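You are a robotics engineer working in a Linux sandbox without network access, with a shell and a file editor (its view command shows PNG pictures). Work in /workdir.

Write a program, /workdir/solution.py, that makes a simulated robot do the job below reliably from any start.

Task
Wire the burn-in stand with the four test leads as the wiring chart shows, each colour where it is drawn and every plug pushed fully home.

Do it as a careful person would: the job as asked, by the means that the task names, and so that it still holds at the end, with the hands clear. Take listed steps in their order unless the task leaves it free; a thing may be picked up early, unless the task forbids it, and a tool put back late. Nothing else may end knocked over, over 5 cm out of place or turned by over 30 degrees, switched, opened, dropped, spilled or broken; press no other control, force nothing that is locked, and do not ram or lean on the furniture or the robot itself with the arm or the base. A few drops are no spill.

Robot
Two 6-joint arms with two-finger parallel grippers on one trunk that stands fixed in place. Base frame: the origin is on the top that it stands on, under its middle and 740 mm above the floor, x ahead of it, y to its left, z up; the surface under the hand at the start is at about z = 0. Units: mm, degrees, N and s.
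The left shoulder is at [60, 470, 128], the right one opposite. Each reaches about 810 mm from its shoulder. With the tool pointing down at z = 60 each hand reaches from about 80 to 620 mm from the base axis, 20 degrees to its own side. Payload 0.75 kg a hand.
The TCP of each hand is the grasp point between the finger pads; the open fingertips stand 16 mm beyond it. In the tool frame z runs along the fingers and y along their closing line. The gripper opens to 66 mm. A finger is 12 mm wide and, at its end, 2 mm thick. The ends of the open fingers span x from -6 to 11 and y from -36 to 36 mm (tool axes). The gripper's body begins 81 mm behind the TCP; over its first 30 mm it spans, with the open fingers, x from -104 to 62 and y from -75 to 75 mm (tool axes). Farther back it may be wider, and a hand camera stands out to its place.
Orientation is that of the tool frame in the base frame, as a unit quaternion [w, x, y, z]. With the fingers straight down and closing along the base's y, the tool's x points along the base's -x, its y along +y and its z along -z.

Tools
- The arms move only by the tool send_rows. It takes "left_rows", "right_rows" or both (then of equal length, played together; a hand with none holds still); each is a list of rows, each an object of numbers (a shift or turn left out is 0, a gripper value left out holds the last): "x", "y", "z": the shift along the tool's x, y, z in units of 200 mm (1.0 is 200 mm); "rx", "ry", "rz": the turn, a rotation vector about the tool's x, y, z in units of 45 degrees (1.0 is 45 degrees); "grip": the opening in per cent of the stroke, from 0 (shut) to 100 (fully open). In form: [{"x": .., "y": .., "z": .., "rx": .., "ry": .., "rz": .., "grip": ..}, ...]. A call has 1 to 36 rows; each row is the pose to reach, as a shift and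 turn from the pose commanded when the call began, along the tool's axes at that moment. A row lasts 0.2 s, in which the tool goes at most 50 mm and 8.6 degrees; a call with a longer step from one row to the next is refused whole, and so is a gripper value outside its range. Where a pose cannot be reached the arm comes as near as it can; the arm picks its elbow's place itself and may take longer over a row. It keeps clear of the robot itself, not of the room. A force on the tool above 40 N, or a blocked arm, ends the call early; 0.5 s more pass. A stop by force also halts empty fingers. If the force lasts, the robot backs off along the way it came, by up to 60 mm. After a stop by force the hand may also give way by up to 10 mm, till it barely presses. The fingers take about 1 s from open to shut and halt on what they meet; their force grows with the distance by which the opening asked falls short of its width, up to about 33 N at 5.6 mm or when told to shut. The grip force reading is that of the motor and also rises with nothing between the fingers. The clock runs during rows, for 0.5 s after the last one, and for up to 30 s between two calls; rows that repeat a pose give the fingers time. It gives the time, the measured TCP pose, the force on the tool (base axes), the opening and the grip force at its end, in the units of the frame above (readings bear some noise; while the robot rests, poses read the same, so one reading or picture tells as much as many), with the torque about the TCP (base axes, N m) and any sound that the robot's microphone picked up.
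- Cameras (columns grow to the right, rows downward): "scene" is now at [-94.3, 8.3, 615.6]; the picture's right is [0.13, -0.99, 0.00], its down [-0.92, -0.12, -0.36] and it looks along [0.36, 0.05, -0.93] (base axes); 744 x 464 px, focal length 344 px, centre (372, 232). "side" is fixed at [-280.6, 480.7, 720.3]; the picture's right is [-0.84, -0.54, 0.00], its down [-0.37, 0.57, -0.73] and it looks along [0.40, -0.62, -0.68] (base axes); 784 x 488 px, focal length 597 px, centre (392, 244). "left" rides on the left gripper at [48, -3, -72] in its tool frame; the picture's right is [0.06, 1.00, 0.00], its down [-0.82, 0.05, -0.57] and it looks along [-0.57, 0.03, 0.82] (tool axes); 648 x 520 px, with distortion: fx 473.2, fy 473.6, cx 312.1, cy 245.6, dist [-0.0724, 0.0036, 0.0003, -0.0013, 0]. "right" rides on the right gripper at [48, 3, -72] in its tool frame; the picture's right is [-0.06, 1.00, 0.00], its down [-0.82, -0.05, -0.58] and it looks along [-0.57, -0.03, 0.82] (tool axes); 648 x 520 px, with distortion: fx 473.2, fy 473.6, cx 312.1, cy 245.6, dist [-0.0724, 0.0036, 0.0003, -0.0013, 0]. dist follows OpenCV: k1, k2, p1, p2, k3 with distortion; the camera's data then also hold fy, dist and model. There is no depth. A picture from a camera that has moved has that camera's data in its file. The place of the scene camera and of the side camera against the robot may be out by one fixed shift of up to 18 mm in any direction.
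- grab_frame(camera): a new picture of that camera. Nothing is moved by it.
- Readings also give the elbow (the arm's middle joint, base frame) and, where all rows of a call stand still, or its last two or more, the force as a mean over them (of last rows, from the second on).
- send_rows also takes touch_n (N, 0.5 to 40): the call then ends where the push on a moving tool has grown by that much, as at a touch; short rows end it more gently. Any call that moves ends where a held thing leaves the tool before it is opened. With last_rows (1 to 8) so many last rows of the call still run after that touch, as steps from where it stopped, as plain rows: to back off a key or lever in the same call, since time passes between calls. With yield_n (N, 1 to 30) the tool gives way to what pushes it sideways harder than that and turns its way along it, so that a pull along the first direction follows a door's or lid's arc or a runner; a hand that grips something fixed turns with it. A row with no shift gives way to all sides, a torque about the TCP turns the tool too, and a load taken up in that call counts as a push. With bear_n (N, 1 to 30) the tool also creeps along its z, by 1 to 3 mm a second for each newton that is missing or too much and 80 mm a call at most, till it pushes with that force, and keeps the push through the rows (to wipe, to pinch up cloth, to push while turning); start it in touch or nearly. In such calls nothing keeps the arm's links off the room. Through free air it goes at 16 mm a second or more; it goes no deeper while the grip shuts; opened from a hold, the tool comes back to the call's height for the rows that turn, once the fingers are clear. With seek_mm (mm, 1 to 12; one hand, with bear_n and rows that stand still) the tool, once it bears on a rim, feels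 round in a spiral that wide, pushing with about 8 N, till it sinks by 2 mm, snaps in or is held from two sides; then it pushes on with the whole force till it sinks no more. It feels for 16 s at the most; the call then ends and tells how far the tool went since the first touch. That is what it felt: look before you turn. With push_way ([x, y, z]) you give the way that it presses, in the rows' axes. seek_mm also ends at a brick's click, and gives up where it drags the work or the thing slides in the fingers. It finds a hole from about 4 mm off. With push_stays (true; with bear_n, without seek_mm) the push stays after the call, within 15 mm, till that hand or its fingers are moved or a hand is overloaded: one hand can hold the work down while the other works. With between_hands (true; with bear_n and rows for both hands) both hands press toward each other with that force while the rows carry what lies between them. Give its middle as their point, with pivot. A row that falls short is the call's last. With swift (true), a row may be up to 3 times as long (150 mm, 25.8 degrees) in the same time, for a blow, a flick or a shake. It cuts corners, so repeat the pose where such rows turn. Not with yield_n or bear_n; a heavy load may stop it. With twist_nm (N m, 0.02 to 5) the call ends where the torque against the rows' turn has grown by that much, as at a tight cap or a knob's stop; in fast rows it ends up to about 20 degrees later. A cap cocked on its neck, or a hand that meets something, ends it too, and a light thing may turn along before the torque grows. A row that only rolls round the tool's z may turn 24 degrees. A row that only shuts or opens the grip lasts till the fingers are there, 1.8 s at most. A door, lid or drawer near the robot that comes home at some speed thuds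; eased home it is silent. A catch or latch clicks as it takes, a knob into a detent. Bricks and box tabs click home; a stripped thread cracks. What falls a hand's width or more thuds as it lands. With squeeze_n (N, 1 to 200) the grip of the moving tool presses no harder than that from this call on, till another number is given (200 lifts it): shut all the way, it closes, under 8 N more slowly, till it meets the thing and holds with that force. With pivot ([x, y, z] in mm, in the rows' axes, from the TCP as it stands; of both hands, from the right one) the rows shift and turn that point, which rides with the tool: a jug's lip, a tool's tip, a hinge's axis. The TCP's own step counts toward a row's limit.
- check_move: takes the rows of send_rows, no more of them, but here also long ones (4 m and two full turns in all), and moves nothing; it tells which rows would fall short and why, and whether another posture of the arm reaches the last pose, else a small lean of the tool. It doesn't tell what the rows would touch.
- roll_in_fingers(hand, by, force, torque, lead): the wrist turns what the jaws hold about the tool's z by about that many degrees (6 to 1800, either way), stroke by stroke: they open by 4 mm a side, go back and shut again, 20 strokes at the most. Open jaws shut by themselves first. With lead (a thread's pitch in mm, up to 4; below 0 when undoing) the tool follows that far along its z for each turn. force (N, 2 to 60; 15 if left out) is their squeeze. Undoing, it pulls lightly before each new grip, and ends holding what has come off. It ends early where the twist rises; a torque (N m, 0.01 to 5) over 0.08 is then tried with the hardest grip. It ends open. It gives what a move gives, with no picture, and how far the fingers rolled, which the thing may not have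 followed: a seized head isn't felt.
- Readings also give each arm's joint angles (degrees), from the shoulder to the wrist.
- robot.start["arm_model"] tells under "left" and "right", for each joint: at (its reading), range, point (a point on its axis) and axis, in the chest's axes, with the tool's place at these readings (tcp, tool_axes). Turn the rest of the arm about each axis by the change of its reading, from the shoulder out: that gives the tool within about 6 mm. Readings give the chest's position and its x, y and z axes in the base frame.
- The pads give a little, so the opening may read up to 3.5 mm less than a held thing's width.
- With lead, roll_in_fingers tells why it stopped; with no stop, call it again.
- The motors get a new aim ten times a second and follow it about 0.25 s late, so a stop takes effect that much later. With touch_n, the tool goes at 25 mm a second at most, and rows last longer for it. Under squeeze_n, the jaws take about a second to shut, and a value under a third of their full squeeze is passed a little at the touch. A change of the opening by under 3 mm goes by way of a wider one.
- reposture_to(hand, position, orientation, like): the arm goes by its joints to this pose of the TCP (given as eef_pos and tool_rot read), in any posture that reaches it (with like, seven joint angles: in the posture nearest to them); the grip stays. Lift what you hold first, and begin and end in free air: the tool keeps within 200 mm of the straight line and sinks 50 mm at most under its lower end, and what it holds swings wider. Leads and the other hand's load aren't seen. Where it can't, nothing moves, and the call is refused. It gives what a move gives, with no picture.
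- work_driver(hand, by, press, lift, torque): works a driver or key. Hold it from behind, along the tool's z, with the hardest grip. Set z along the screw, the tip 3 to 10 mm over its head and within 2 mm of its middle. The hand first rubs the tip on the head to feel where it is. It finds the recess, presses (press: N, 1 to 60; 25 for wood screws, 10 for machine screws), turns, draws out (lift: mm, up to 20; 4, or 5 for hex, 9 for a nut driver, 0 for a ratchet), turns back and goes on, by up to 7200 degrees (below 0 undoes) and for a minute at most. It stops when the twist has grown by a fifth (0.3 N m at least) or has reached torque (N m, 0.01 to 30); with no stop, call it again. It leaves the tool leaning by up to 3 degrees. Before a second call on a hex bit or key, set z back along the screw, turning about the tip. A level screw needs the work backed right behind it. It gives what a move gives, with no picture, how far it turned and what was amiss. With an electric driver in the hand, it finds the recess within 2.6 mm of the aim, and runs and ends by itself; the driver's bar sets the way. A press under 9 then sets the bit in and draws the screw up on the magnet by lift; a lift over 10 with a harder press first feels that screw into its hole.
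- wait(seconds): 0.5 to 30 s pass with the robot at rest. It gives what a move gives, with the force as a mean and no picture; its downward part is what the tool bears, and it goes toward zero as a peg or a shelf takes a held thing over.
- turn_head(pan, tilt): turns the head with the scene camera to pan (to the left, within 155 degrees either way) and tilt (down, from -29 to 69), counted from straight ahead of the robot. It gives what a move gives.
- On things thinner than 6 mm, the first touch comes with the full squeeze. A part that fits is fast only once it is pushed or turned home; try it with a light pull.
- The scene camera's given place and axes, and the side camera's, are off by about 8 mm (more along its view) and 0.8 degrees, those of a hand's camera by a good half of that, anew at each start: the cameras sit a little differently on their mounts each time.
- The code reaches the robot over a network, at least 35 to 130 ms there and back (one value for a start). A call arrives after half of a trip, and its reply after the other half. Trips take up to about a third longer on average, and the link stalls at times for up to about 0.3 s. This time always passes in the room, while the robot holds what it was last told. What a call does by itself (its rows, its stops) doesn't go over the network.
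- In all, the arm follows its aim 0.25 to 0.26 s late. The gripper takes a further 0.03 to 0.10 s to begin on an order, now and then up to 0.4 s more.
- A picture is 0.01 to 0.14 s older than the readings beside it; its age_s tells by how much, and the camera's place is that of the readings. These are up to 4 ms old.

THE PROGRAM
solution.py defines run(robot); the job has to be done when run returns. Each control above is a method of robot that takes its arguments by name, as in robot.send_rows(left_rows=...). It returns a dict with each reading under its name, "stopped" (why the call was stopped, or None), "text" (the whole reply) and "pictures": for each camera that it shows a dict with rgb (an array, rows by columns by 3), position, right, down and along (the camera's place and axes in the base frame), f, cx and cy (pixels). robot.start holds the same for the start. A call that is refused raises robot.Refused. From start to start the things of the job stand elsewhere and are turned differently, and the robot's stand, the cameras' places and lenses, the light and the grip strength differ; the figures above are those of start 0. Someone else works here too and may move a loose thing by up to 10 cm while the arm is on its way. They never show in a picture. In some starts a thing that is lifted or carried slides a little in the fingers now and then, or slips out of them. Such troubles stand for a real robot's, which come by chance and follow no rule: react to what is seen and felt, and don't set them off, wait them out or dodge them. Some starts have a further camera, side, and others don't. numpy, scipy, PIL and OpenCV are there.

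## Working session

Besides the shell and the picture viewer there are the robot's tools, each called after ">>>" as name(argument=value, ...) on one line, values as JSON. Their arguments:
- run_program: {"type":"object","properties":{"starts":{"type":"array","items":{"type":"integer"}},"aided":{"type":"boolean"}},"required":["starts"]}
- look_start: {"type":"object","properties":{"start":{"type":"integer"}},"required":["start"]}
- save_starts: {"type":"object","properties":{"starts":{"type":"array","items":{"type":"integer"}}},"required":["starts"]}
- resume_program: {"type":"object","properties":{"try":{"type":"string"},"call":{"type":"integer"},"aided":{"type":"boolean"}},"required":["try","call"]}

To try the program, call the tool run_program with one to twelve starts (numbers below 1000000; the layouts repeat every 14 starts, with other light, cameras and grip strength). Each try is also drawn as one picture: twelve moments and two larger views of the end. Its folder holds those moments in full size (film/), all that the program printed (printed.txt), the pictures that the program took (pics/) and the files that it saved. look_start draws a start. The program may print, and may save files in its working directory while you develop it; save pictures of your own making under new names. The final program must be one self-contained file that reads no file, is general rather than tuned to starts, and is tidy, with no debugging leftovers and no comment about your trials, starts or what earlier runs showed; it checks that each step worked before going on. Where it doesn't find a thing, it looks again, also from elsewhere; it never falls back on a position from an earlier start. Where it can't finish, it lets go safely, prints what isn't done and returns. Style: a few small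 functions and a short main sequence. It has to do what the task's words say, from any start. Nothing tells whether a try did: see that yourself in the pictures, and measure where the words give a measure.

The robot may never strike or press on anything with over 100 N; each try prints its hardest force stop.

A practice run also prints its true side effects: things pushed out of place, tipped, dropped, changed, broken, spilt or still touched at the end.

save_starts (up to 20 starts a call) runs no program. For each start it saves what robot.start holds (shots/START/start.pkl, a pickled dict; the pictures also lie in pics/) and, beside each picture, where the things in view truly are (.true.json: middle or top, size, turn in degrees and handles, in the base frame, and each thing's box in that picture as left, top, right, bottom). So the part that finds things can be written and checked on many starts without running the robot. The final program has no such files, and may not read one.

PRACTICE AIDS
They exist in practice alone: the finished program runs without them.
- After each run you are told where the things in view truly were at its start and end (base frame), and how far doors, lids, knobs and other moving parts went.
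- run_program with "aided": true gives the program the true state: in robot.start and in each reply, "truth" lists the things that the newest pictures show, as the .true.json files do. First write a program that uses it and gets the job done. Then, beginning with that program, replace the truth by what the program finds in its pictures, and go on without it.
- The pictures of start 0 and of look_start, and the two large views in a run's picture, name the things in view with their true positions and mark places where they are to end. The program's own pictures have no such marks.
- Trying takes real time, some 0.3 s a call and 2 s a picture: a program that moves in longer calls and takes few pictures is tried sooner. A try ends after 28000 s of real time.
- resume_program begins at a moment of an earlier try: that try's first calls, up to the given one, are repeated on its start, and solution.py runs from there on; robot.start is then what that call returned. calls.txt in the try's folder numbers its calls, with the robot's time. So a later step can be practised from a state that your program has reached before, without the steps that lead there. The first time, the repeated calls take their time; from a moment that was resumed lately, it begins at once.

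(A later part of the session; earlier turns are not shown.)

```bash
cd /workdir && sed -n 1,330p main.py
```

```text
"""Wires the burn-in stand as its chart shows, guided by the two hand cameras.

The arms' readings are only roughly true, so each grasp and each insertion is steered by what one
camera sees of the fingers, the plug and the socket together. Units: mm, degrees, N.
"""
import cv2
import numpy as np
from scipy.ndimage import map_coordinates
from scipy.spatial.transform import Rotation

X, Y, Z = np.eye(3)
# Channel weights under which each colour stands out against grey.
COLOURS = {"red": (1, -.7, -.3), "yellow": (.5, .5, -1), "blue": (-.8, -.2, 1), "black": (-.33, -.34, -.33)}
# A plug's frame is at the middle of its body, with x toward the pin.
BODY_HALF, BODY_SIDE, BODY_ROUND, BOOT, PIN = 14.9, 6.4, 2.4, 10.0, 18.0
TIP = (BODY_HALF + PIN) * X
CABLE = 460
# A socket's frame is at the middle of its coloured disc, with x into the hole.
DISC = {"red": 10.2, "yellow": 10.2, "blue": 10.2, "black": 10.45}
# Outline of the finger on the tool's +y side, with y counted from its pad.
FINGER = np.array([[16.4, 19, -30], [6.8, 0, 16], [-2.9, -0.3, 16], [-20.6, 3.8, -40]])
BOX_TOP = 115
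TILT = 18  # the fingers point this far forward, which keeps the gripper off the boxes
# Tilt and roll of the fingers on a plug, the best first.
GRIPS = [(TILT, 0), (26, 0), (TILT, 15), (TILT, -15), (26, 15), (26, -15), (0, 0), (0, 15), (0, -15), (-15, 0)]
SLIDES = (0, -6, 5, -42, -60)  # where along a plug the fingers may take it; the last two are on its cable
CRUISE, CARRY = 135, 85  # heights for moving about, empty and with a plug
AJAR = 40  # per cent of the opening that clears a plug but not its neighbours


# ---------------------------------------------------------------- geometry

def turn(degrees):
    return Rotation.from_rotvec(np.array(degrees, float), degrees=True).as_matrix()


def turn_of(matrix):
    return Rotation.from_matrix(matrix).as_rotvec(degrees=True)


def unit(v):
    return v / np.linalg.norm(v, axis=-1, keepdims=True)


def length(v):
    return float(np.linalg.norm(v))


def pointing(tilt, heading=0.0, roll=0.0):
    """Tool axes with the fingers down, tilted forward toward a heading and rolled about it."""
    return turn(heading * Z) @ turn(roll * X) @ turn(-tilt * Y) @ np.diag([-1.0, 1, -1])


class Pose:
    """A place and axes. A fitted one also tells what share of its outline was seen and lay on edges."""

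    def __init__(self, place=(0, 0, 0), axes=np.eye(3), seen=0.0, agree=0.0):
        self.place, self.axes, self.seen, self.agree = np.array(place, float), axes, seen, agree

    def __matmul__(self, inner):
        return Pose(self.at(inner.place), self.axes @ inner.axes, inner.seen, inner.agree)

    def at(self, points):
        return self.place + np.asarray(points, float) @ self.axes.T

    def of(self, points):
        return (np.asarray(points, float) - self.place) @ self.axes

    def inverse(self):
        return Pose(self.of(np.zeros(3)), self.axes.T)

    def shifted(self, shift):
        return Pose(self.place + shift, self.axes)

    def heading(self):
        return np.degrees(np.arctan2(self.axes[1, 0], self.axes[0, 0]))


# ---------------------------------------------------------------- pictures

def sample(image, pixels):
    return map_coordinates(image, [pixels[..., 1], pixels[..., 0]], order=1, mode="nearest")


class View:
    """A white-balanced picture, its camera, and which parts of it the hand hides."""

    def __init__(self, picture):
        rgb = cv2.GaussianBlur(np.asarray(picture["rgb"], np.float32), (0, 0), 0.8)
        grey = rgb.mean(2)
        self.rgb = rgb / np.median(rgb[grey >= np.percentile(grey, 82)], axis=0)
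        self.lens = np.array([[picture["f"], 0, picture["cx"]], [0, picture["fy"], picture["cy"]], [0, 0, 1.0]])
        self.dist = np.array(picture["dist"], float)
        self.camera = Pose(picture["position"], turn(turn_of(np.c_[picture["right"], picture["down"], picture["along"]])))
        self.hidden = np.zeros(grey.shape, np.uint8)

    def project(self, points):
        p = self.camera.of(points)
        x, y = np.moveaxis(p[..., :2] / np.maximum(p[..., 2:], 1), -1, 0)
        r2 = np.minimum(x * x + y * y, 2)
        k1, k2, p1, p2, k3 = self.dist
        k = 1 + r2 * (k1 + r2 * (k2 + r2 * k3))
        u = x * k + 2 * p1 * x * y + p2 * (r2 + 2 * x * x)
        v = y * k + 2 * p2 * x * y + p1 * (r2 + 2 * y * y)
        return np.stack([u, v], -1) * np.diag(self.lens)[:2] + self.lens[:2, 2]

    def ray(self, pixel):
        x, y = cv2.undistortPoints(np.array([[pixel]], float), self.lens, self.dist)[0, 0]
        return self.camera.axes @ unit(np.array([x, y, 1]))

    def sees(self, pixels):
        height, width = self.hidden.shape
        u, v = np.moveaxis(np.round(pixels).astype(int), -1, 0)
        inside = (u > 1) & (u < width - 2) & (v > 1) & (v < height - 2)
        return inside & (self.hidden[np.clip(v, 0, height - 1), np.clip(u, 0, width - 1)] == 0)

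    def hide(self, points, margin):
        hull = cv2.convexHull(np.round(self.project(points)).astype(np.int32))
        cv2.fillConvexPoly(self.hidden, hull, 1)
        cv2.polylines(self.hidden, [hull], True, 1, 2 * margin)

    def mask(self, colour, darker=0.6):
        r, g, b = np.moveaxis(self.rgb, -1, 0)
        top = self.rgb.max(2)
        if colour == "black":
            around = cv2.morphologyEx(np.where(self.hidden, np.float32(0.6), top), cv2.MORPH_CLOSE, np.ones((91, 91), np.uint8))
            found = (top < darker * around) & (top - self.rgb.min(2) < 0.17)
        else:
            lead = {"red": r - np.maximum(g, b), "yellow": np.minimum(r, g) - b, "blue": b - np.maximum(r, g)}[colour]
            found = lead > 0.22 * top + 0.04
        return (found & (self.hidden == 0)).astype(np.uint8)


def edge_offsets(view, pixels, normals, colours, reach):
    """How far along each normal its colour falls off most steeply, and whether that is an edge."""
    steps = np.arange(-reach - 1.5, reach + 1.6, 0.5)
    lines = pixels[:, None] + normals[:, None] * steps[:, None]
    values = sum(sample(view.rgb[..., k], lines) * colours[:, k:k + 1] for k in range(3))
    fall, steps = values[:, :-4] - values[:, 4:], steps[2:-2]
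    best = np.argmax((fall * np.exp(-0.5 * (steps / reach) ** 2))[:, 1:-1], axis=1) + 1
    a, b, c = (fall[np.arange(len(best)), best + k] for k in (-1, 0, 1))
    return steps[best] + 0.5 * np.clip((a - c) / np.minimum(2 * (a + c - 2 * b), -1e-9), -1, 1), b > 0.025


def fit_outline(view, outline, guess, slack, reaches):
    """Moves a guessed pose till its outline lies on the picture's edges.

    slack: how far it may shift along and turn about each of its axes; reaches: search widths in pixels.
    """
    pose, stiff = guess, np.asarray(slack, float) ** -2
    for reach in reaches:
        points, outs, colours = outline(view.camera.place, pose)
        seen = view.sees(view.project(points))
        if seen.sum() < 10:
            return Pose(guess.place, guess.axes)
        points, outs, colours = points[seen], outs[seen], colours[seen]
        pixels = view.project(points)
        normals = unit(view.project(points + 0.1 * outs) - pixels)
        offsets, sharp = edge_offsets(view, pixels, normals, colours, reach)
        moves = list(guess.axes.T) + [np.radians(np.cross(a, points - pose.place)) for a in guess.axes.T]
        slope = np.stack([((view.project(points + 0.01 * m) - pixels) * normals).sum(1) * 100 for m in moves], 1)
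        away = np.r_[guess.of(pose.place), turn_of(guess.axes.T @ pose.axes)]
        step = np.zeros(6)
        for width in (reach, reach / 2, reach / 3, reach / 3):
            weights = sharp / (1 + ((offsets - slope @ step) / width) ** 2) ** 2
            step = np.linalg.solve(slope.T @ (slope * weights[:, None]) + np.diag(stiff),
                                   slope.T @ (weights * offsets) - stiff * away)
        agree = sharp & (np.abs(offsets - slope @ step) < 1)
        pose = Pose(pose.place + guess.axes @ step[:3], turn(guess.axes @ step[3:]) @ pose.axes, seen.mean(), agree.mean())
    DRAW(view, outline, pose)  #D
    return pose


def best_fit(view, outline, guesses, slack):
    return max((fit_outline(view, outline, guess, slack, (12, 8, 5, 3, 2, 2)) for guess in guesses), key=lambda fit: fit.agree)


def edge_points(eye, starts, ends, inside, count):
    """Points along straight edges, each with the direction that leads out of the outline there."""
    outs = unit(np.cross(ends - starts, starts - eye))
    outs *= np.sign(((starts - inside) * outs).sum(1, keepdims=True))
    return np.linspace(starts, ends, count, axis=1).reshape(-1, 3), np.repeat(outs, count, axis=0)


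def finger_corners(opening, side):
    return (FINGER + opening / 2 * Y) * (1, side, 1)


def open_fingers_outline(eye, pose):
    parts = []
    for side in (1, -1):
        corners = pose.at(finger_corners(66, side))
        starts, spans = corners[[1, 1, 2]], corners[[0, 2, 3]] - corners[[1, 1, 2]]
        parts.append(edge_points(eye, starts + 0.1 * spans, starts + [[.35], [.9], [.45]] * spans, corners.mean(0), 12))
    points, outs = (np.concatenate(part) for part in zip(*parts))
    return points, outs, np.tile(COLOURS["black"], (len(points), 1))


def disc_outline(colour):
    angles = np.linspace(0, 2 * np.pi, 64, endpoint=False)
    spokes = np.c_[0 * angles, np.cos(angles), np.sin(angles)]

    def outline(eye, pose):
        points = pose.at(DISC[colour] * spokes)
        outs = unit(np.cross(np.cross(X, spokes) @ pose.axes.T, points - eye))
        return points, outs, np.tile(COLOURS[colour], (len(points), 1))
    return outline


def body_corners(less=0.0):
    signs = np.array([[x, y, z] for x in (-1, 1) for y in (-1, 1) for z in (-1, 1)])
    return signs * (np.array([BODY_HALF, BODY_SIDE, BODY_SIDE]) - less)


def plug_outline(colour):
    """The outline of the body and its boot. The pin is left out, since it mirrors what is around it."""
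    def outline(eye, pose):
        axis, sight = pose.axes[:, 0], unit(pose.place - eye)
        side = unit(np.cross(axis, sight))
        corners = pose.at(body_corners(BODY_ROUND))
        flat = (corners - eye) @ np.c_[side, np.cross(side, sight)] / ((corners - eye) @ sight)[:, None]
        ring = cv2.convexHull(flat.astype(np.float32), returnPoints=False)[:, 0]
        points, outs = edge_points(eye, corners[ring], corners[np.roll(ring, -1)], pose.place, 14)
        bends = unit(np.linspace(np.roll(outs[::14], 1, axis=0), outs[::14], 6, axis=1)[:, 1:-1].reshape(-1, 3))
        outs = np.r_[outs, bends]
        points = np.r_[points, np.repeat(corners[ring], 4, axis=0)] + BODY_ROUND * outs
        free = (outs @ axis > -0.2) | (np.abs((points - pose.place) @ side) > 4.6)
        share, sides = np.tile(np.linspace(0.35, 0.9, 6), 2)[:, None], np.repeat([side, -side], 6, axis=0)
        boot = pose.place - axis * (BODY_HALF + BOOT * share) + sides * (4.1 - 1.2 * share)
        points = np.r_[points[free], boot]
        return points, np.r_[outs[free], sides], np.tile(COLOURS[colour], (len(points), 1))
    return outline


# ---------------------------------------------------------------- finding things

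def find_discs(view, colour):
    """The socket discs of one colour that a view shows whole."""
    found = []
    for contour in cv2.findContours(view.mask(colour, 0.72), cv2.RETR_EXTERNAL, cv2.CHAIN_APPROX_NONE)[0]:
        area = cv2.contourArea(contour)
        if not 250 < area < 8000:
            continue
        centre, sizes, _ = cv2.fitEllipse(contour)
        if abs(area / (np.pi / 4 * sizes[0] * sizes[1]) - 1) > 0.1 or max(sizes) > 2.5 * min(sizes):
            continue
        ray = view.ray(centre)
        distance = DISC[colour] * view.lens[0, 0] * np.sqrt(np.pi * abs(ray[0]) / area / (ray @ view.camera.axes[:, 2]) ** 3)
        disc = fit_outline(view, disc_outline(colour), Pose(view.camera.place + ray * distance), (30, 30, 30, .1, 8, 8), (5, 3, 2))
        if disc.agree > 0.8 and disc.seen > 0.7:
            found.append(disc)
    return found


def plug_guesses(view, mask, place, headings):
    """The level pose in which a plug and its cable cover a mask best, and the best one that faces the other way."""
    inside = np.array([[x, 0, 0] for x in (-44, -40, -36, -22, -18, -12, -6, 0, 6, 12)])
    beside = np.array([[x, y, 0] for x in (-12, -4, 4, 12) for y in (-13, 13)] + [[40, 0, 0], [44, 0, 0], [24, 6, 0], [24, -6, 0]])
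    soft = cv2.GaussianBlur(mask.astype(np.float32), (0, 0), 2)
    poses = sorted((Pose(place, turn(angle * Z)) for angle in headings),
                   key=lambda p: sample(soft, view.project(p.at(beside))).sum() - sample(soft, view.project(p.at(inside))).sum())
    return poses[:1] + [pose for pose in poses if pose.axes[:, 0] @ poses[0].axes[:, 0] < 0.7][:1]


def find_plugs(view, colour, headings=range(0, 360, 6)):
    """The plugs of one colour that lie on the table."""
    mask = cv2.morphologyEx(view.mask(colour), cv2.MORPH_CLOSE, np.ones((5, 5), np.uint8))
    rows, columns = np.indices(mask.shape)
    sink = -np.stack([columns, rows, np.ones_like(rows)], -1) @ (view.camera.axes @ np.linalg.inv(view.lens))[2]
    height = view.camera.place[2] - BODY_SIDE
    scale = height / np.maximum(sink, 1e-3) / view.lens[0, 0]
    thick = (cv2.distanceTransform(mask, cv2.DIST_L2, 5) * scale > 4.8) & (sink > 0.3)
    _, _, stats, centres = cv2.connectedComponentsWithStats(thick.astype(np.uint8))
    found = []
    for area, centre in zip(stats[1:, cv2.CC_STAT_AREA], centres[1:]):
        if 12 < area * sample(scale, centre[None])[0] ** 2 < 600:
            ray = view.ray(centre)
            guesses = plug_guesses(view, mask, view.camera.place - ray * height / ray[2], headings)
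            plug = best_fit(view, plug_outline(colour), guesses, (12, 12, 12, 4, 4, 30))
            if plug.agree * plug.seen > 0.6 and plug.place[0] < 300:
                found.append(plug)
    return found


def clutter(view, colour, plug, slide):
    """What share of the ground on which the fingers would come down is covered by cables or plugs."""
    others = [view.mask(c) for c in COLOURS if c != colour or slide > -BODY_HALF]
    ground = [(slide + x, side * y, -3) for x in range(-8, 9, 2) for y in (10, 12, 14, 16) for side in (1, -1)]
    ground += [(slide + x, y, -3) for x in range(-8, 9, 2) for y in range(-8, 9, 2) if slide < -BODY_HALF]
    return sample(np.max(others, axis=0), view.project(plug.at(ground))).mean()


def chart_marks(view):
    """The chart's coloured sockets from left to right, each as (its colour, the colour of the lead drawn to it)."""
    masks = {colour: view.mask(colour).astype(np.float32) for colour in COLOURS}
    drawn = cv2.morphologyEx(np.max(list(masks.values()), axis=0), cv2.MORPH_CLOSE, np.ones((3, 3)))
    depth = cv2.distanceTransform(drawn.astype(np.uint8), cv2.DIST_L2, 5)
    count, labels, stats, centres = cv2.connectedComponentsWithStats((depth > 5.5).astype(np.uint8))
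    fan = np.radians(np.arange(-35, 36, 5))
    down = -np.c_[np.sin(fan), np.cos(fan)]  # the hand cameras' pictures are upside down
    marks = []
    for k in range(1, count):
        radius, centre = depth[labels == k].max(), centres[k]
        if 6.3 < radius < 16 and max(stats[k, 2:4]) < 2.6 * (radius - 4) and view.ray(centre)[2] > -0.6:
            disc = {c: sample(mask, centre - 0.65 * radius * down).mean() for c, mask in masks.items()}
            line = {c: sample(mask, centre + radius * np.multiply.outer((1.6, 2, 2.4, 2.8), down)).mean(0).max() for c, mask in masks.items()}
            if max(line.values()) > 0.8 and sample(drawn, centre - 1.4 * radius * down).mean() < 0.3:
                marks.append((-centre[0], max(disc, key=disc.get), max(line, key=line.get)))
    return [mark[1:] for mark in sorted(marks)]


def nearest(poses, place, within):
    close = [pose for pose in poses if length(pose.place - place) < within]
    return min(close, key=lambda pose: length(pose.place - place), default=None)


def merged(poses, within):
    """One pose, the best seen, for each group that lies close together."""
    kept = []
    for pose in sorted(poses, key=lambda pose: -pose.agree * pose.seen):
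        if not nearest(kept, pose.place, within):
            kept.append(pose)
    return kept


# ---------------------------------------------------------------- a hand

class Trouble(Exception):
    """A step has not worked."""
```

```bash
cd /workdir && sed -n 330,620p main.py
```

```text
class Hand:
    def __init__(self, robot, name):
        self.robot, self.name, self.side = robot, name, 1 if name == "left" else -1
        self.read(robot.start)
        self.mount = self.true_mount = self.tool.inverse() @ View(robot.start["pictures"][name]).camera
        self.held = None  # the held plug's pose in the tool's frame
        self.heard = ""

    def read(self, reply):
        w, x, y, z = reply[self.name + "_tool_rot"]
        self.tool = Pose(reply[self.name + "_eef_pos"], Rotation.from_quat([x, y, z, w]).as_matrix())
        self.opening = reply[self.name + "_gripper_width"]

    def row(self, goal, share=1.0):
        values = np.r_[self.tool.of(goal.place) / 200, turn_of(self.tool.axes.T @ goal.axes) / 45] * share
        return dict(zip(("x", "y", "z", "rx", "ry", "rz"), values.tolist()))

    def send(self, rows, **options):
        reply = self.robot.send_rows(**{self.name + "_rows": rows}, **options)
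        self.read(reply)
        self.heard += "".join(line for line in reply["text"].splitlines() if line.startswith("heard"))

    def move(self, goal, step=35.0, **options):
        """Shifts the command by what the tool lacks to its goal, which also takes out sag and friction."""
        twist = length(turn_of(self.tool.axes.T @ goal.axes))
        count = int(np.clip(np.ceil(max(length(goal.place - self.tool.place) / step, twist / 7)), 1, 35))
        self.send([self.row(goal, k / count) for k in [*range(1, count + 1), count]], **options)

    def settle(self, goal, within):
        for _ in range(4):
            self.move(goal)
            if length(self.tool.place - goal.place) < within:
                break

    def run_up(self, goal, back):
        """Comes to a goal from farther back, so that friction holds every joint on the same side as it goes on."""
        self.send([self.row(goal.shifted(share * back)) for share in (1, 1, 0.5, 0.2, 0, 0)])

    def travel(self, goal, height=CRUISE):
        """Goes up, over and down to a goal."""
        if self.tool.place[2] < height - 25:
            self.move(Pose([*self.tool.place[:2], height], self.tool.axes))
        self.move(Pose([*goal.place[:2], max(height, goal.place[2])], goal.axes))
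        self.move(goal)

    def reaches(self, goal):
        """Whether the tool gets to a pose, with some room to spare."""
        rows = [self.row(goal.shifted(spare)) for spare in (70 * Z, 6 * X, 6 * Y, -6 * X, -6 * Y)]
        return "fall short" not in self.robot.check_move(**{self.name + "_rows": rows})["text"]

    def grip(self, percent):
        self.send([{"grip": percent}] * 2)

    def bear(self, force, way, rows, **options):
        self.send([{}] * rows, bear_n=force, push_way=(self.tool.axes.T @ way).tolist(), **options)

    def park(self):
        """Goes out of the other hand's way, by the joints if the wrist has wound up."""
        goal = Pose([280, 450 * self.side, 300], pointing(0))
        self.travel(goal)
        if length(turn_of(self.tool.axes @ goal.axes.T)) > 20:
            self.read(self.robot.reposture_to(hand=self.name, position=goal.place.tolist(), orientation=[0, 0, 1, 0],
                                              like=[0, 0, 0, 80, 0, 100, 0]))

    def look(self):
        view = View(self.robot.grab_frame(camera=self.name)["pictures"][self.name])
        self.tool = view.camera @ self.mount.inverse()
        view.camera = self.tool @ self.true_mount
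        for side in (1, -1):
            corners = finger_corners(self.opening + 1, side)
            root = [corners[1] + 1.45 * (corners[0] - corners[1]), corners[2] + 1.6 * (corners[3] - corners[2]), (-20, 60 * side, -60)]
            view.hide(self.tool.at(np.r_[corners, root]), 4)
        SEEN(view, self)  #D
        return view

    def look_from(self, goal):
        self.travel(goal)
        return self.look()


# ---------------------------------------------------------------- the survey

class Socket:
    def __init__(self, colour, lead, pose):
        self.colour, self.lead, self.pose = colour, lead, pose
        self.filled_by, self.home, self.failures = None, False, 0


def calibrate(hand):
    """Finds where the camera truly sits from the open fingers, which alone stay dark in all views."""
    hand.grip(100)
    for x in (160, 200, 130):
        views = [hand.look_from(Pose([x, y * hand.side, 170], pointing(-20))) for y in (290, 210, 130, 50)]
        view = views[0]
        view.rgb, view.camera, view.hidden = np.max([v.rgb for v in views], axis=0), hand.mount, 0 * view.hidden
        fingers = fit_outline(view, open_fingers_outline, Pose(), (5, 5, 5, .3, .3, .3), (45, 25, 10, 5, 3, 2, 2))
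        LOG("calibrate", hand.name, fingers.place, fingers.agree)  #D
        if fingers.agree > 0.6:
            hand.true_mount = fingers.inverse() @ hand.mount
            return hand.park()
    raise Trouble(f"the {hand.name} camera does not make out its fingers")


def read_chart(hand, x, z, tilt):
    for heading in (0, -9, 9, -18, 18, -27, 27):
        marks = chart_marks(hand.look_from(Pose([x, 0, z], pointing(tilt, heading))))
        LOG("chart", "".join(a[:3] + "/" + b[:3] + " " for a, b in marks))  #D
        if sorted(lead for _, lead in marks) == sorted(2 * list(COLOURS)):
            return marks
    return []


def see_row(hands, x, z):
    """The stand's coloured sockets from left to right, each as (its colour, its pose)."""
    discs = []
    for hand in hands:
        for y in (0, 120, 240):
            view = hand.look_from(Pose([x, y * hand.side, z], pointing(22)))
            discs += [(c, disc) for c in COLOURS for disc in find_discs(view, c) if 12 < disc.place[2] < 65]
        hand.park()
    front = np.median([disc.place[0] for _, disc in discs]) if discs else 0
    row = [(c, disc) for c in COLOURS for disc in merged([d for k, d in discs if k == c and abs(d.place[0] - front) < 35], 40)]
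    LOG("row", [d.place for c, d in sorted(row, key=lambda item: -item[1].place[1])])  #D
    return sorted(row, key=lambda item: -item[1].place[1])


def find_sockets(hands):
    """The sockets to be wired, once the chart's row of colours and the stand's agree."""
    for chart_pose, row_pose in (((160, 300, 15), (200, 190)), ((160, 340, 8), (180, 220)), ((185, 280, 14), (215, 165))):
        for order in (hands, hands[::-1]):
            marks, row = read_chart(order[0], *chart_pose), see_row(order, *row_pose)
            if marks and [colour for colour, _ in row] == [colour for colour, _ in marks]:
                return [Socket(colour, lead, disc) for (colour, lead), (_, disc) in zip(marks, row)]
    raise Trouble("the chart and the stand's sockets cannot be made out")


class Bench:
    """The sockets, and where the loose plugs of each colour were last seen."""

    def __init__(self, sockets):
        self.sockets, self.plugs = sockets, {colour: [] for colour in COLOURS}
        self.front = np.median([socket.pose.place[0] for socket in sockets]) - 5

    def empty(self, colour=None):
        return [s for s in self.sockets if not s.filled_by and colour in (None, s.lead)]

    def loose(self, but=None):
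        return [plug for colour, plugs in self.plugs.items() if colour != but and self.empty(colour) for plug in plugs]

    def look_down(self, hand, x, y, z=210):
        """Notes the loose plugs below a place. Returns the view and those plugs."""
        view, seen = hand.look_from(Pose([x, y, z], pointing(-25))), {}
        for colour, known in self.plugs.items():
            filled = [s.pose for s in self.sockets if s.filled_by and s.lead == colour]
            seen[colour] = [plug for plug in find_plugs(view, colour) if abs(plug.place[1] - y) < 115
                            and not (plug.place[2] > 18 and nearest(filled, plug.at(TIP), 50))]
            known[:] = seen[colour] + [plug for plug in known if not nearest(seen[colour], plug.place, 40)]
        return view, seen

    def sweep(self, hand, again=0):
        """Searches one hand's half of the table anew, each further time from other places."""
        for known in self.plugs.values():
            known[:] = [plug for plug in known if plug.place[1] * hand.side < 0]
        x, z, ys = ((150, 210, (20, 160, 300)), (215, 180, (0, 95, 190, 285, 380)), (120, 190, (50, 140, 230, 320)))[again % 3]
        for y in ys:
            self.look_down(hand, x, y * hand.side, z)
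        LOG("plugs", {c[:3]: [np.r_[p.place, p.heading()] for p in ps] for c, ps in self.plugs.items() if self.empty(c)})  #D

    def free_places(self, hand, y):
        """Places for a plug, the best first: near y, and far from other plugs and the cables of filled sockets."""
        def room(place):
            gaps = [length(place[:2] - plug.at(k * X)[:2]) for plug in self.loose() for k in (-90, -60, -30, 0, 30)]
            gaps += [abs(place[1] - s.pose.place[1]) for s in self.sockets if s.filled_by]
            return min(gaps + [40]) - 0.12 * abs(place[1] - y)
        places = [np.array([self.front - back, k * hand.side, BODY_SIDE]) for back in (80, 120) for k in range(-20, 261, 10)]
        return sorted(places, key=room, reverse=True)

    def clears(self, tool):
        """Whether a hand that is ajar keeps off the boxes and the plugs in them."""
        body = [(x, y, -81) for x in np.linspace(-104, 62, 12) for y in (-75, 0, 75)] + [(75, -25, -55), (75, 25, -55)]
        fingers = [(x, y * side, 16 - up) for up in (0, 10, 20, 30, 55) for x in (-6 - 0.3 * up, 2, 11 + 0.15 * up)
                   for y in (13, 15 + 0.4 * up) for side in (1, -1)]
        x, y, z = tool.at(body + fingers).T
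        plugs = [(x > self.front - 60) & (abs(y - s.pose.place[1]) < 10) & (z < 48) for s in self.sockets if s.filled_by]
        return not np.any(plugs + [(x > self.front) & (z < BOX_TOP)])


# ---------------------------------------------------------------- taking and leaving a plug

def grip_pose(plug, slide=0, tilt=TILT, roll=0):
    """Where the tool holds a plug, its fingertips level with the plug's underside."""
    axes = pointing(tilt, 0, roll)
    return plug @ Pose(slide * X + (0.22 * abs(roll) - 5) * Z - axes @ (2, 0, 16), axes)


def find_grip(hand, plug, bench, slides=(0, -42, -60)):
    """The first slide, tilt and roll with which this hand gets at a plug."""
    level = Pose([*plug.place[:2], BODY_SIDE], turn(plug.heading() * Z))
    for slide in slides if plug.place[1] * hand.side > -150 else ():
        for tilt, roll in GRIPS if slide > -BODY_HALF else [grip for grip in GRIPS if not grip[1]]:
            tool = grip_pose(level, slide, tilt, roll)
            if bench.clears(tool) and hand.reaches(tool):
                return slide, tilt, roll


def choose_grip(hand, colour, plug, bench, failures):
    """Looks at a plug from above. Returns its pose and a grip, if possible one with no cable under the fingers."""
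    bench.plugs[colour].remove(plug)
    view, seen = bench.look_down(hand, max(plug.place[0] + 20, 140), plug.place[1])
    plug = nearest(seen[colour], plug.place, 130)
    if not plug:
        raise Trouble("the plug is not where it was seen")
    costs = {slide: clutter(view, colour, plug, slide) + 0.015 * (k - failures % 3 * 1.5) % 0.075 for k, slide in enumerate(SLIDES)}
    grip = find_grip(hand, plug, bench, sorted(SLIDES, key=costs.get))
    LOG("grip", grip, np.r_[plug.place, plug.heading()], [clutter(view, colour, plug, slide) for slide in SLIDES])  #D
    if not grip:
        raise Trouble("the hand cannot get at the plug")
    bench.plugs[colour].remove(plug)
    return plug, grip


def close_in(hand, colour, plug, grip):
    """Comes down to just above a plug and returns its pose as seen from there."""
    for back, up in ((35, 60), (8, 25)):
        goal = grip_pose(plug, *grip).shifted(up * Z - max(back + grip[0], 0) * plug.axes[:, 0])
        hand.travel(goal) if up > 50 else hand.settle(goal, 4)
        plug = nearest(find_plugs(hand.look(), colour, plug.heading() + np.arange(-20, 21, 5)), plug.place, 35)
        if not plug:
            raise Trouble("the plug is no longer where it was")
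        LOG("plug", up, plug.place, turn_of(plug.axes), plug.agree, plug.seen)  #D
    return plug


def lower_onto_table(hand, goal):
    """Goes down till the fingers touch. Friction can pass for a touch, so one well above the goal is tried again."""
    for force in (4, 6):
        hand.move(goal.shifted(-8 * Z), 5, touch_n=force)
        LOG("down", hand.tool.place - goal.place)  #D
        if hand.tool.place[2] < goal.place[2] + 3.5:
            break
    hand.move(hand.tool.shifted(3 * Z))


def pick_up(hand, colour, plug, grip):
    """Takes a plug, draws it back from under any cable that lies on its pin, and lifts it."""
    slide, tilt, _ = grip
    plug = close_in(hand, colour, plug, grip)
    goal = grip_pose(plug, *grip)
    hand.grip(AJAR)
    hand.settle(goal.shifted(15 * Z), 2.5)
    lower_onto_table(hand, goal)
    hand.grip(0)
    LOG("shut", plug.axes.T @ (hand.tool.place - goal.place), hand.opening)  #D
    if not (9.5 < hand.opening < 13.5 if slide > -BODY_HALF else 1.5 < hand.opening < 7):
        raise Trouble("the fingers have not closed on this lead alone")
    hand.held = Pose(hand.tool.of(plug.place) * (1, 0, 1), pointing(tilt).T)
    hand.move(hand.tool.shifted(14 * Z - 30 * plug.axes[:, 0]))
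    hand.move(hand.tool.shifted(50 * Z))


def see_held(hand, colour):
    """Finds anew how the plug sits in the fingers and returns the view, with the plug hidden."""
    if hand.opening < 9:
        hand.held = None
        raise Trouble("the plug has slipped out of the fingers")
    view, outline, plug = hand.look(), plug_outline(colour), hand.tool @ hand.held
    still = fit_outline(view, outline, plug, [0.03] * 6, (2,))
    guesses = [plug] if still.agree > 0.5 else [plug @ Pose((x, 0, z)) for x in (-6, 0, 6) for z in (-5, 0, 5)]
    moved = best_fit(view, outline, guesses, (6, .5, 3, .7, 8, 1))
    LOG("held", (hand.tool.inverse() @ moved).place, turn_of(pointing(0) @ hand.tool.axes.T @ moved.axes), moved.agree, still.agree)  #D
    if moved.agree > max(0.5, still.agree + 0.12):
        hand.held = hand.tool.inverse() @ moved
    hide_plug(view, hand.tool @ hand.held)
    return view


def hide_plug(view, plug):
    view.hide(plug.at(body_corners()), 3)
    view.hide(plug.at([(x, y, 1) for x in (BODY_HALF, TIP[0]) for y in (-2, 2)]), 4)


def let_go(hand, way=Z):
    hand.grip(AJAR)
    hand.held = None
    hand.move(hand.tool.shifted(30 * way))


def put_down(hand, y, bench):
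    """Lays the held plug on a free part of the table, its pin toward the stand."""
```

```bash
cd /workdir && sed -n 620,900p main.py; cat devtail.py; cat build.py
```

```text
    """Lays the held plug on a free part of the table, its pin toward the stand."""
    goals = [Pose(place) @ hand.held.inverse() for place in bench.free_places(hand, y)[:20]]
    goal = next((goal for goal in goals if bench.clears(goal) and hand.reaches(goal)), goals[0])
    LOG("put down", goal.place)  #D
    hand.travel(goal.shifted(20 * Z), CARRY)
    lower_onto_table(hand, goal)
    let_go(hand)


def tow(hand, stuck, by):
    """Lifts the held end of a lead away till the cable draws its other plug toward the middle of the table."""
    end = stuck.at(-(BODY_HALF + BOOT) * X)
    place = np.array([190, -30 * hand.side, 0])
    place[2] = np.sqrt(max((CABLE + by) ** 2 - length(place - end - 25 * X) ** 2, CRUISE ** 2))
    LOG("tow", place)  #D
    hand.move(Pose([*place[:2], CRUISE], pointing(TILT)))
    hand.move(Pose(place, pointing(TILT)), 15)


# ---------------------------------------------------------------- at a socket

def before(disc, held, gap):
    """The tool's pose with the pin on a socket's axis, a gap short of its mouth."""
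    return disc @ Pose(-TIP - gap * X) @ held.inverse()


def serves(hand, socket):
    return socket.pose.place[1] * hand.side > -150 and hand.reaches(before(socket.pose, grip_pose(Pose()).inverse(), -PIN))


def over(socket):
    """The pose from which the open hand looks at a socket."""
    return Pose(socket.pose.place + (-55, 0, 57), pointing(TILT, socket.pose.heading()))


def sight_socket(hand, socket):
    """Takes an empty socket's pose as this hand sees it."""
    for shift in (0 * X, 15 * Z - 20 * X, 20 * Y, -20 * Y):
        disc = nearest(find_discs(hand.look_from(over(socket).shifted(shift)), socket.colour), socket.pose.place, 35)
        if disc:
            LOG("disc", disc.place, turn_of(disc.axes), disc.agree, disc.seen)  #D
            socket.pose = disc
            return
    raise Trouble("the socket is not in sight")


def refit_disc(view, colour, disc, reach=12):
    fit = fit_outline(view, disc_outline(colour), disc, (4, 4, 4, .1, .3, .3), (reach, 7, 4, 2, 2))
    return fit if fit.agree > 0.7 else disc


def track(hand, socket, disc, reach=12):
    """The disc's pose after another look, and the pin's tip in the disc's frame."""
    disc = refit_disc(see_held(hand, socket.lead), socket.colour, disc, reach)
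    tip = disc.of((hand.tool @ hand.held).at(TIP))
    LOG("track", "tip", tip, "turn", turn_of(disc.axes.T @ hand.tool.axes @ hand.held.axes), disc.place, disc.agree, disc.seen)  #D
    return disc, tip


def enter(hand, socket):
    """Brings the pin up to the socket by sight and into its mouth by feel. Returns the disc's pose."""
    disc = socket.pose
    hand.travel(before(disc, hand.held, 35), CARRY)
    for _ in range(3):
        disc, tip = track(hand, socket, disc, 20)
        for gap in (17, 5):
            hand.move(before(disc, hand.held, gap))
            disc, tip = track(hand, socket, disc)
        for _ in range(4):
            if tip[0] > -8 and length(tip[1:]) < 1.3:
                break
            hand.run_up(before(disc, hand.held, 3.5), -25 * disc.axes[:, 0])
            disc, tip = track(hand, socket, disc)
        hand.heard = ""
        hand.bear(10, disc.axes[:, 0], 10, seek_mm=5)
        disc, tip = track(hand, socket, disc)
        if tip[0] > 4.5 and length(tip[1:]) < 4:
            return disc
        hand.settle(before(disc, hand.held, 35), 5)
    raise Trouble("the pin does not find the hole")


def push_home(hand, way):
    """Pushes harder and harder till the plug has snapped in, then eases off and lets go."""
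    for force in (14, 18, 22):
        hand.bear(force, way, 14, yield_n=2)
        if "snap" in hand.heard:
            hand.bear(force + 2, way, 6, yield_n=2)
            break
    hand.bear(8, way, 5, yield_n=2)
    hand.bear(2, way, 10, yield_n=2)
    let_go(hand, Z - 0.4 * way)


def see_seated(hand, socket):
    """The pose of the plug in a socket and the gap that it lacks to be home, or None if there is no plug."""
    hand.travel(over(socket), 0)
    view = hand.look()
    fingers = view.hidden.copy()
    view.hide(socket.pose.at(body_corners() - BODY_HALF * X), 3)
    disc = refit_disc(view, socket.colour, socket.pose)
    view.hidden = fingers
    view.hide(disc_outline(socket.colour)(view.camera.place, disc)[0], 3)
    guesses = [disc @ Pose(-(BODY_HALF + gap) * X) for gap in (0, 4, 8, 12)]
    plug = best_fit(view, plug_outline(socket.lead), guesses, (5, 1, .3, 6, 1, 2))
    LOG("seated", disc.of(plug.place) + BODY_HALF * X, plug.agree, disc.place - socket.pose.place, disc.agree, disc.seen)  #D
    return (plug, -disc.of(plug.place)[0] - BODY_HALF) if plug.agree > 0.5 else None


def make_sure(hand, socket):
    """Looks whether a socket's plug is home. One that is not is taken anew and pushed."""
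    for pushes in range(4):
        seated = see_seated(hand, socket)
        socket.filled_by, socket.home = seated and hand, bool(seated) and seated[1] < 1.1
        if not seated or socket.home or pushes == 3:
            return
        goal = grip_pose(seated[0]).shifted(-1.5 * Z)
        hand.grip(AJAR)
        hand.move(goal.shifted(25 * Z))
        hand.settle(goal, 2)
        hand.grip(0)
        hand.heard = "snap" if seated[1] < 3 and not pushes else ""
        push_home(hand, socket.pose.axes[:, 0])


# ---------------------------------------------------------------- the job

def in_lane(plug, socket):
    """Whether the cable from a socket would come to lie on a plug or close by it."""
    return abs(plug.place[1] - socket.pose.place[1]) < 30


def drawback(socket, plug, bench):
    """How bad it is to wire this plug and socket next: above all, no cable is to cover a loose plug."""
    y, colour = socket.pose.place[1], socket.lead
    covers = sum(in_lane(other, socket) for other in bench.loose() if other is not plug)
    frees = sum(in_lane(plug, other) for other in bench.empty() if other is not socket)
    crosses = any((s.pose.place[1] - y) * (p.place[1] - plug.place[1]) < 0 for s in bench.empty(colour) for p in bench.plugs[colour])
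    return 3 * socket.failures + 4 * covers - frees + 5 * crosses + 1.5 * len(bench.empty(colour)) + abs(plug.place[1] - y) / 500


def next_job(hands, bench):
    """The next hand, plug and socket, and that lead's other plug if it first has to be towed into reach."""
    pairs = [(socket, plug) for socket in bench.empty() if socket.failures < 7 for plug in bench.plugs[socket.lead]]
    for socket, plug in sorted(pairs, key=lambda pair: drawback(*pair, bench)):
        order = sorted(hands, key=lambda hand: -hand.side * (socket.pose.place[1] + plug.place[1]))
        able = [hand for hand in order if find_grip(hand, plug, bench)]
        if able:
            others = [other for other in bench.plugs[socket.lead] if other is not plug and len(bench.empty(socket.lead)) > 1]
            stuck = next((other for other in others if not any(find_grip(hand, other, bench) for hand in order)), None)
            return next((hand for hand in able if serves(hand, socket)), able[0]), plug, socket, stuck


def do_job(hand, plug, socket, stuck, bench):
    LOG("=== job", hand.name, socket.lead, socket.pose.place, np.r_[plug.place, plug.heading()], "stuck" if stuck else "")  #D
    direct = not stuck and serves(hand, socket)
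    if direct:
        sight_socket(hand, socket)
    plug, grip = choose_grip(hand, socket.lead, plug, bench, socket.failures)
    pick_up(hand, socket.lead, plug, grip)
    if stuck:
        tow(hand, stuck, 30 + 25 * socket.failures)
        raise Trouble("the lead's other plug is out of reach")
    if not direct or grip[0] < -BODY_HALF or grip[1] < TILT:
        raise Trouble("the plug cannot be put in as it is held")
    see_held(hand, socket.lead)
    push_home(hand, enter(hand, socket).axes[:, 0])
    make_sure(hand, socket)
    if not socket.filled_by:
        raise Trouble("the plug has not stayed in the socket")


def recover(hand, socket, bench):
    """Frees the hand without dropping a plug and looks how things lie now."""
    if hand.held and hand.opening > 1.5:
        put_down(hand, socket.pose.place[1], bench)
    elif hand.opening < 20:
        let_go(hand)
    hand.travel(Pose([*hand.tool.place[:2], CRUISE], hand.tool.axes))
    hand.grip(100)
    bench.sweep(hand)


def wire(hands, bench):
    """Fills the empty sockets one by one. Where no plug is at hand, it searches the table again."""
    searches = 0
    while bench.empty() and searches < 4:
        job = next_job(hands, bench)
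        if not job:
            for hand in hands:
                bench.sweep(hand, searches)
                hand.park()
            searches += 1
            continue
        hand, _, socket, _ = job
        try:
            do_job(*job, bench)
        except Trouble as trouble:
            LOG("TROUBLE", str(trouble))  #D
            socket.failures += 1
            recover(hand, socket, bench)
        hand.grip(100)
        hand.park()


def check_all(hands, bench):
    """Looks at every plug once more, since a cable may have been pulled. Tells whether all were still in."""
    empty = len(bench.empty())
    for hand in hands:
        for socket in bench.sockets:
            if socket.filled_by is hand:
                hand.travel(over(socket))
                make_sure(hand, socket)
        hand.park()
    return len(bench.empty()) == empty


def run(robot):
    hands = [Hand(robot, name) for name in ("left", "right")]
    for hand in hands:
        hand.park()
    try:
        for hand in hands:
            calibrate(hand)
        bench = Bench(find_sockets(hands))
    except Trouble as trouble:
        print("Not done: no lead is plugged in, as", trouble)
        for hand in hands:
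            hand.park()
        return
    for _ in range(3):
        wire(hands, bench)
        if check_all(hands, bench):
            break
    for number, socket in enumerate(bench.sockets, 1):
        if not socket.home:
            print(f"Not done: no {socket.lead} plug is home in coloured socket {number} from the left")


# ======== dev harness
import pickle as _pk, traceback as _tb, re as _re
_LINES, _CALLS, _LIMIT = [], [], 1150
def _fmt(a):
    if isinstance(a, np.ndarray): return "[" + " ".join(f"{v:.1f}" for v in a.ravel()) + "]"
    if isinstance(a, (float, np.floating)): return f"{a:.2f}"
    if isinstance(a, dict): return "{" + ", ".join(f"{k}: {_fmt(v)}" for k, v in a.items()) + "}"
    if isinstance(a, (list, tuple)): return "(" + " ".join(_fmt(v) for v in a) + ")"
    return str(a)
def LOG(*a): _LINES.append(f"{len(_CALLS):4d} " + " ".join(_fmt(v) for v in a))
def DRAW(view, outline, pose): pass
def SEEN(view, hand): pass
class _Rec:
    def __init__(s, robot): s._r = robot; s.start = robot.start; s.Refused = robot.Refused
    def __getattr__(s, name):
        def call(**kw):
            if _CALLS and max(c[2].get("clock", 0) for c in _CALLS[-4:]) > _LIMIT: raise SystemError("dev time limit")
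            try: r = getattr(s._r, name)(**kw)
            except s._r.Refused as e:
                _CALLS.append((name, kw, {"refused": str(e)})); LOG("REFUSED", name, str(e)[:200]); raise
            keep = dict(r); keep["pictures"] = {c: {k: v for k, v in p.items() if k != "rgb"} for c, p in r.get("pictures", {}).items()}
            _CALLS.append((name, kw, keep))
            if name == "send_rows":
                h = "left" if "left_rows" in kw else "right"
                heard = [l for l in r["text"].split("\n") if l.startswith("heard")]
                if heard or "bear_n" in kw or (r["stopped"] and "touch_n" not in kw):
                    LOG("  .", {k: v for k, v in kw.items() if k in ("bear_n", "seek_mm")}, np.array(r[h + "_eef_pos"]), "F", np.array(r[h + "_contact_force"]), r[h + "_gripper_width"], heard, r["stopped"] or "")
            return r
        return call
_run = run
def run(robot):
    try: _run(_Rec(robot))
    except Exception: _LINES.append(_tb.format_exc()); print("CRASH", _tb.format_exc()[-300:])
    finally:
        if getattr(robot, "replay", False) is not True:
            open("log.txt", "w").write("\n".join(_LINES) + "\n"); _pk.dump((robot.start, _CALLS), open("calls.pkl", "wb"))
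import sys
s=open('/workdir/main.py').read()
if len(sys.argv)>1: s=''.join(l for l in s.splitlines(True) if not l.rstrip().endswith('#D'))
else: s+=open('/workdir/devtail.py').read()
open('/workdir/solution.py','w').write(s); compile(s,'solution','exec'); print(len(s.splitlines()),'lines')
```

```bash
cd /workdir && python3 build.py
```

```text
894 lines
```

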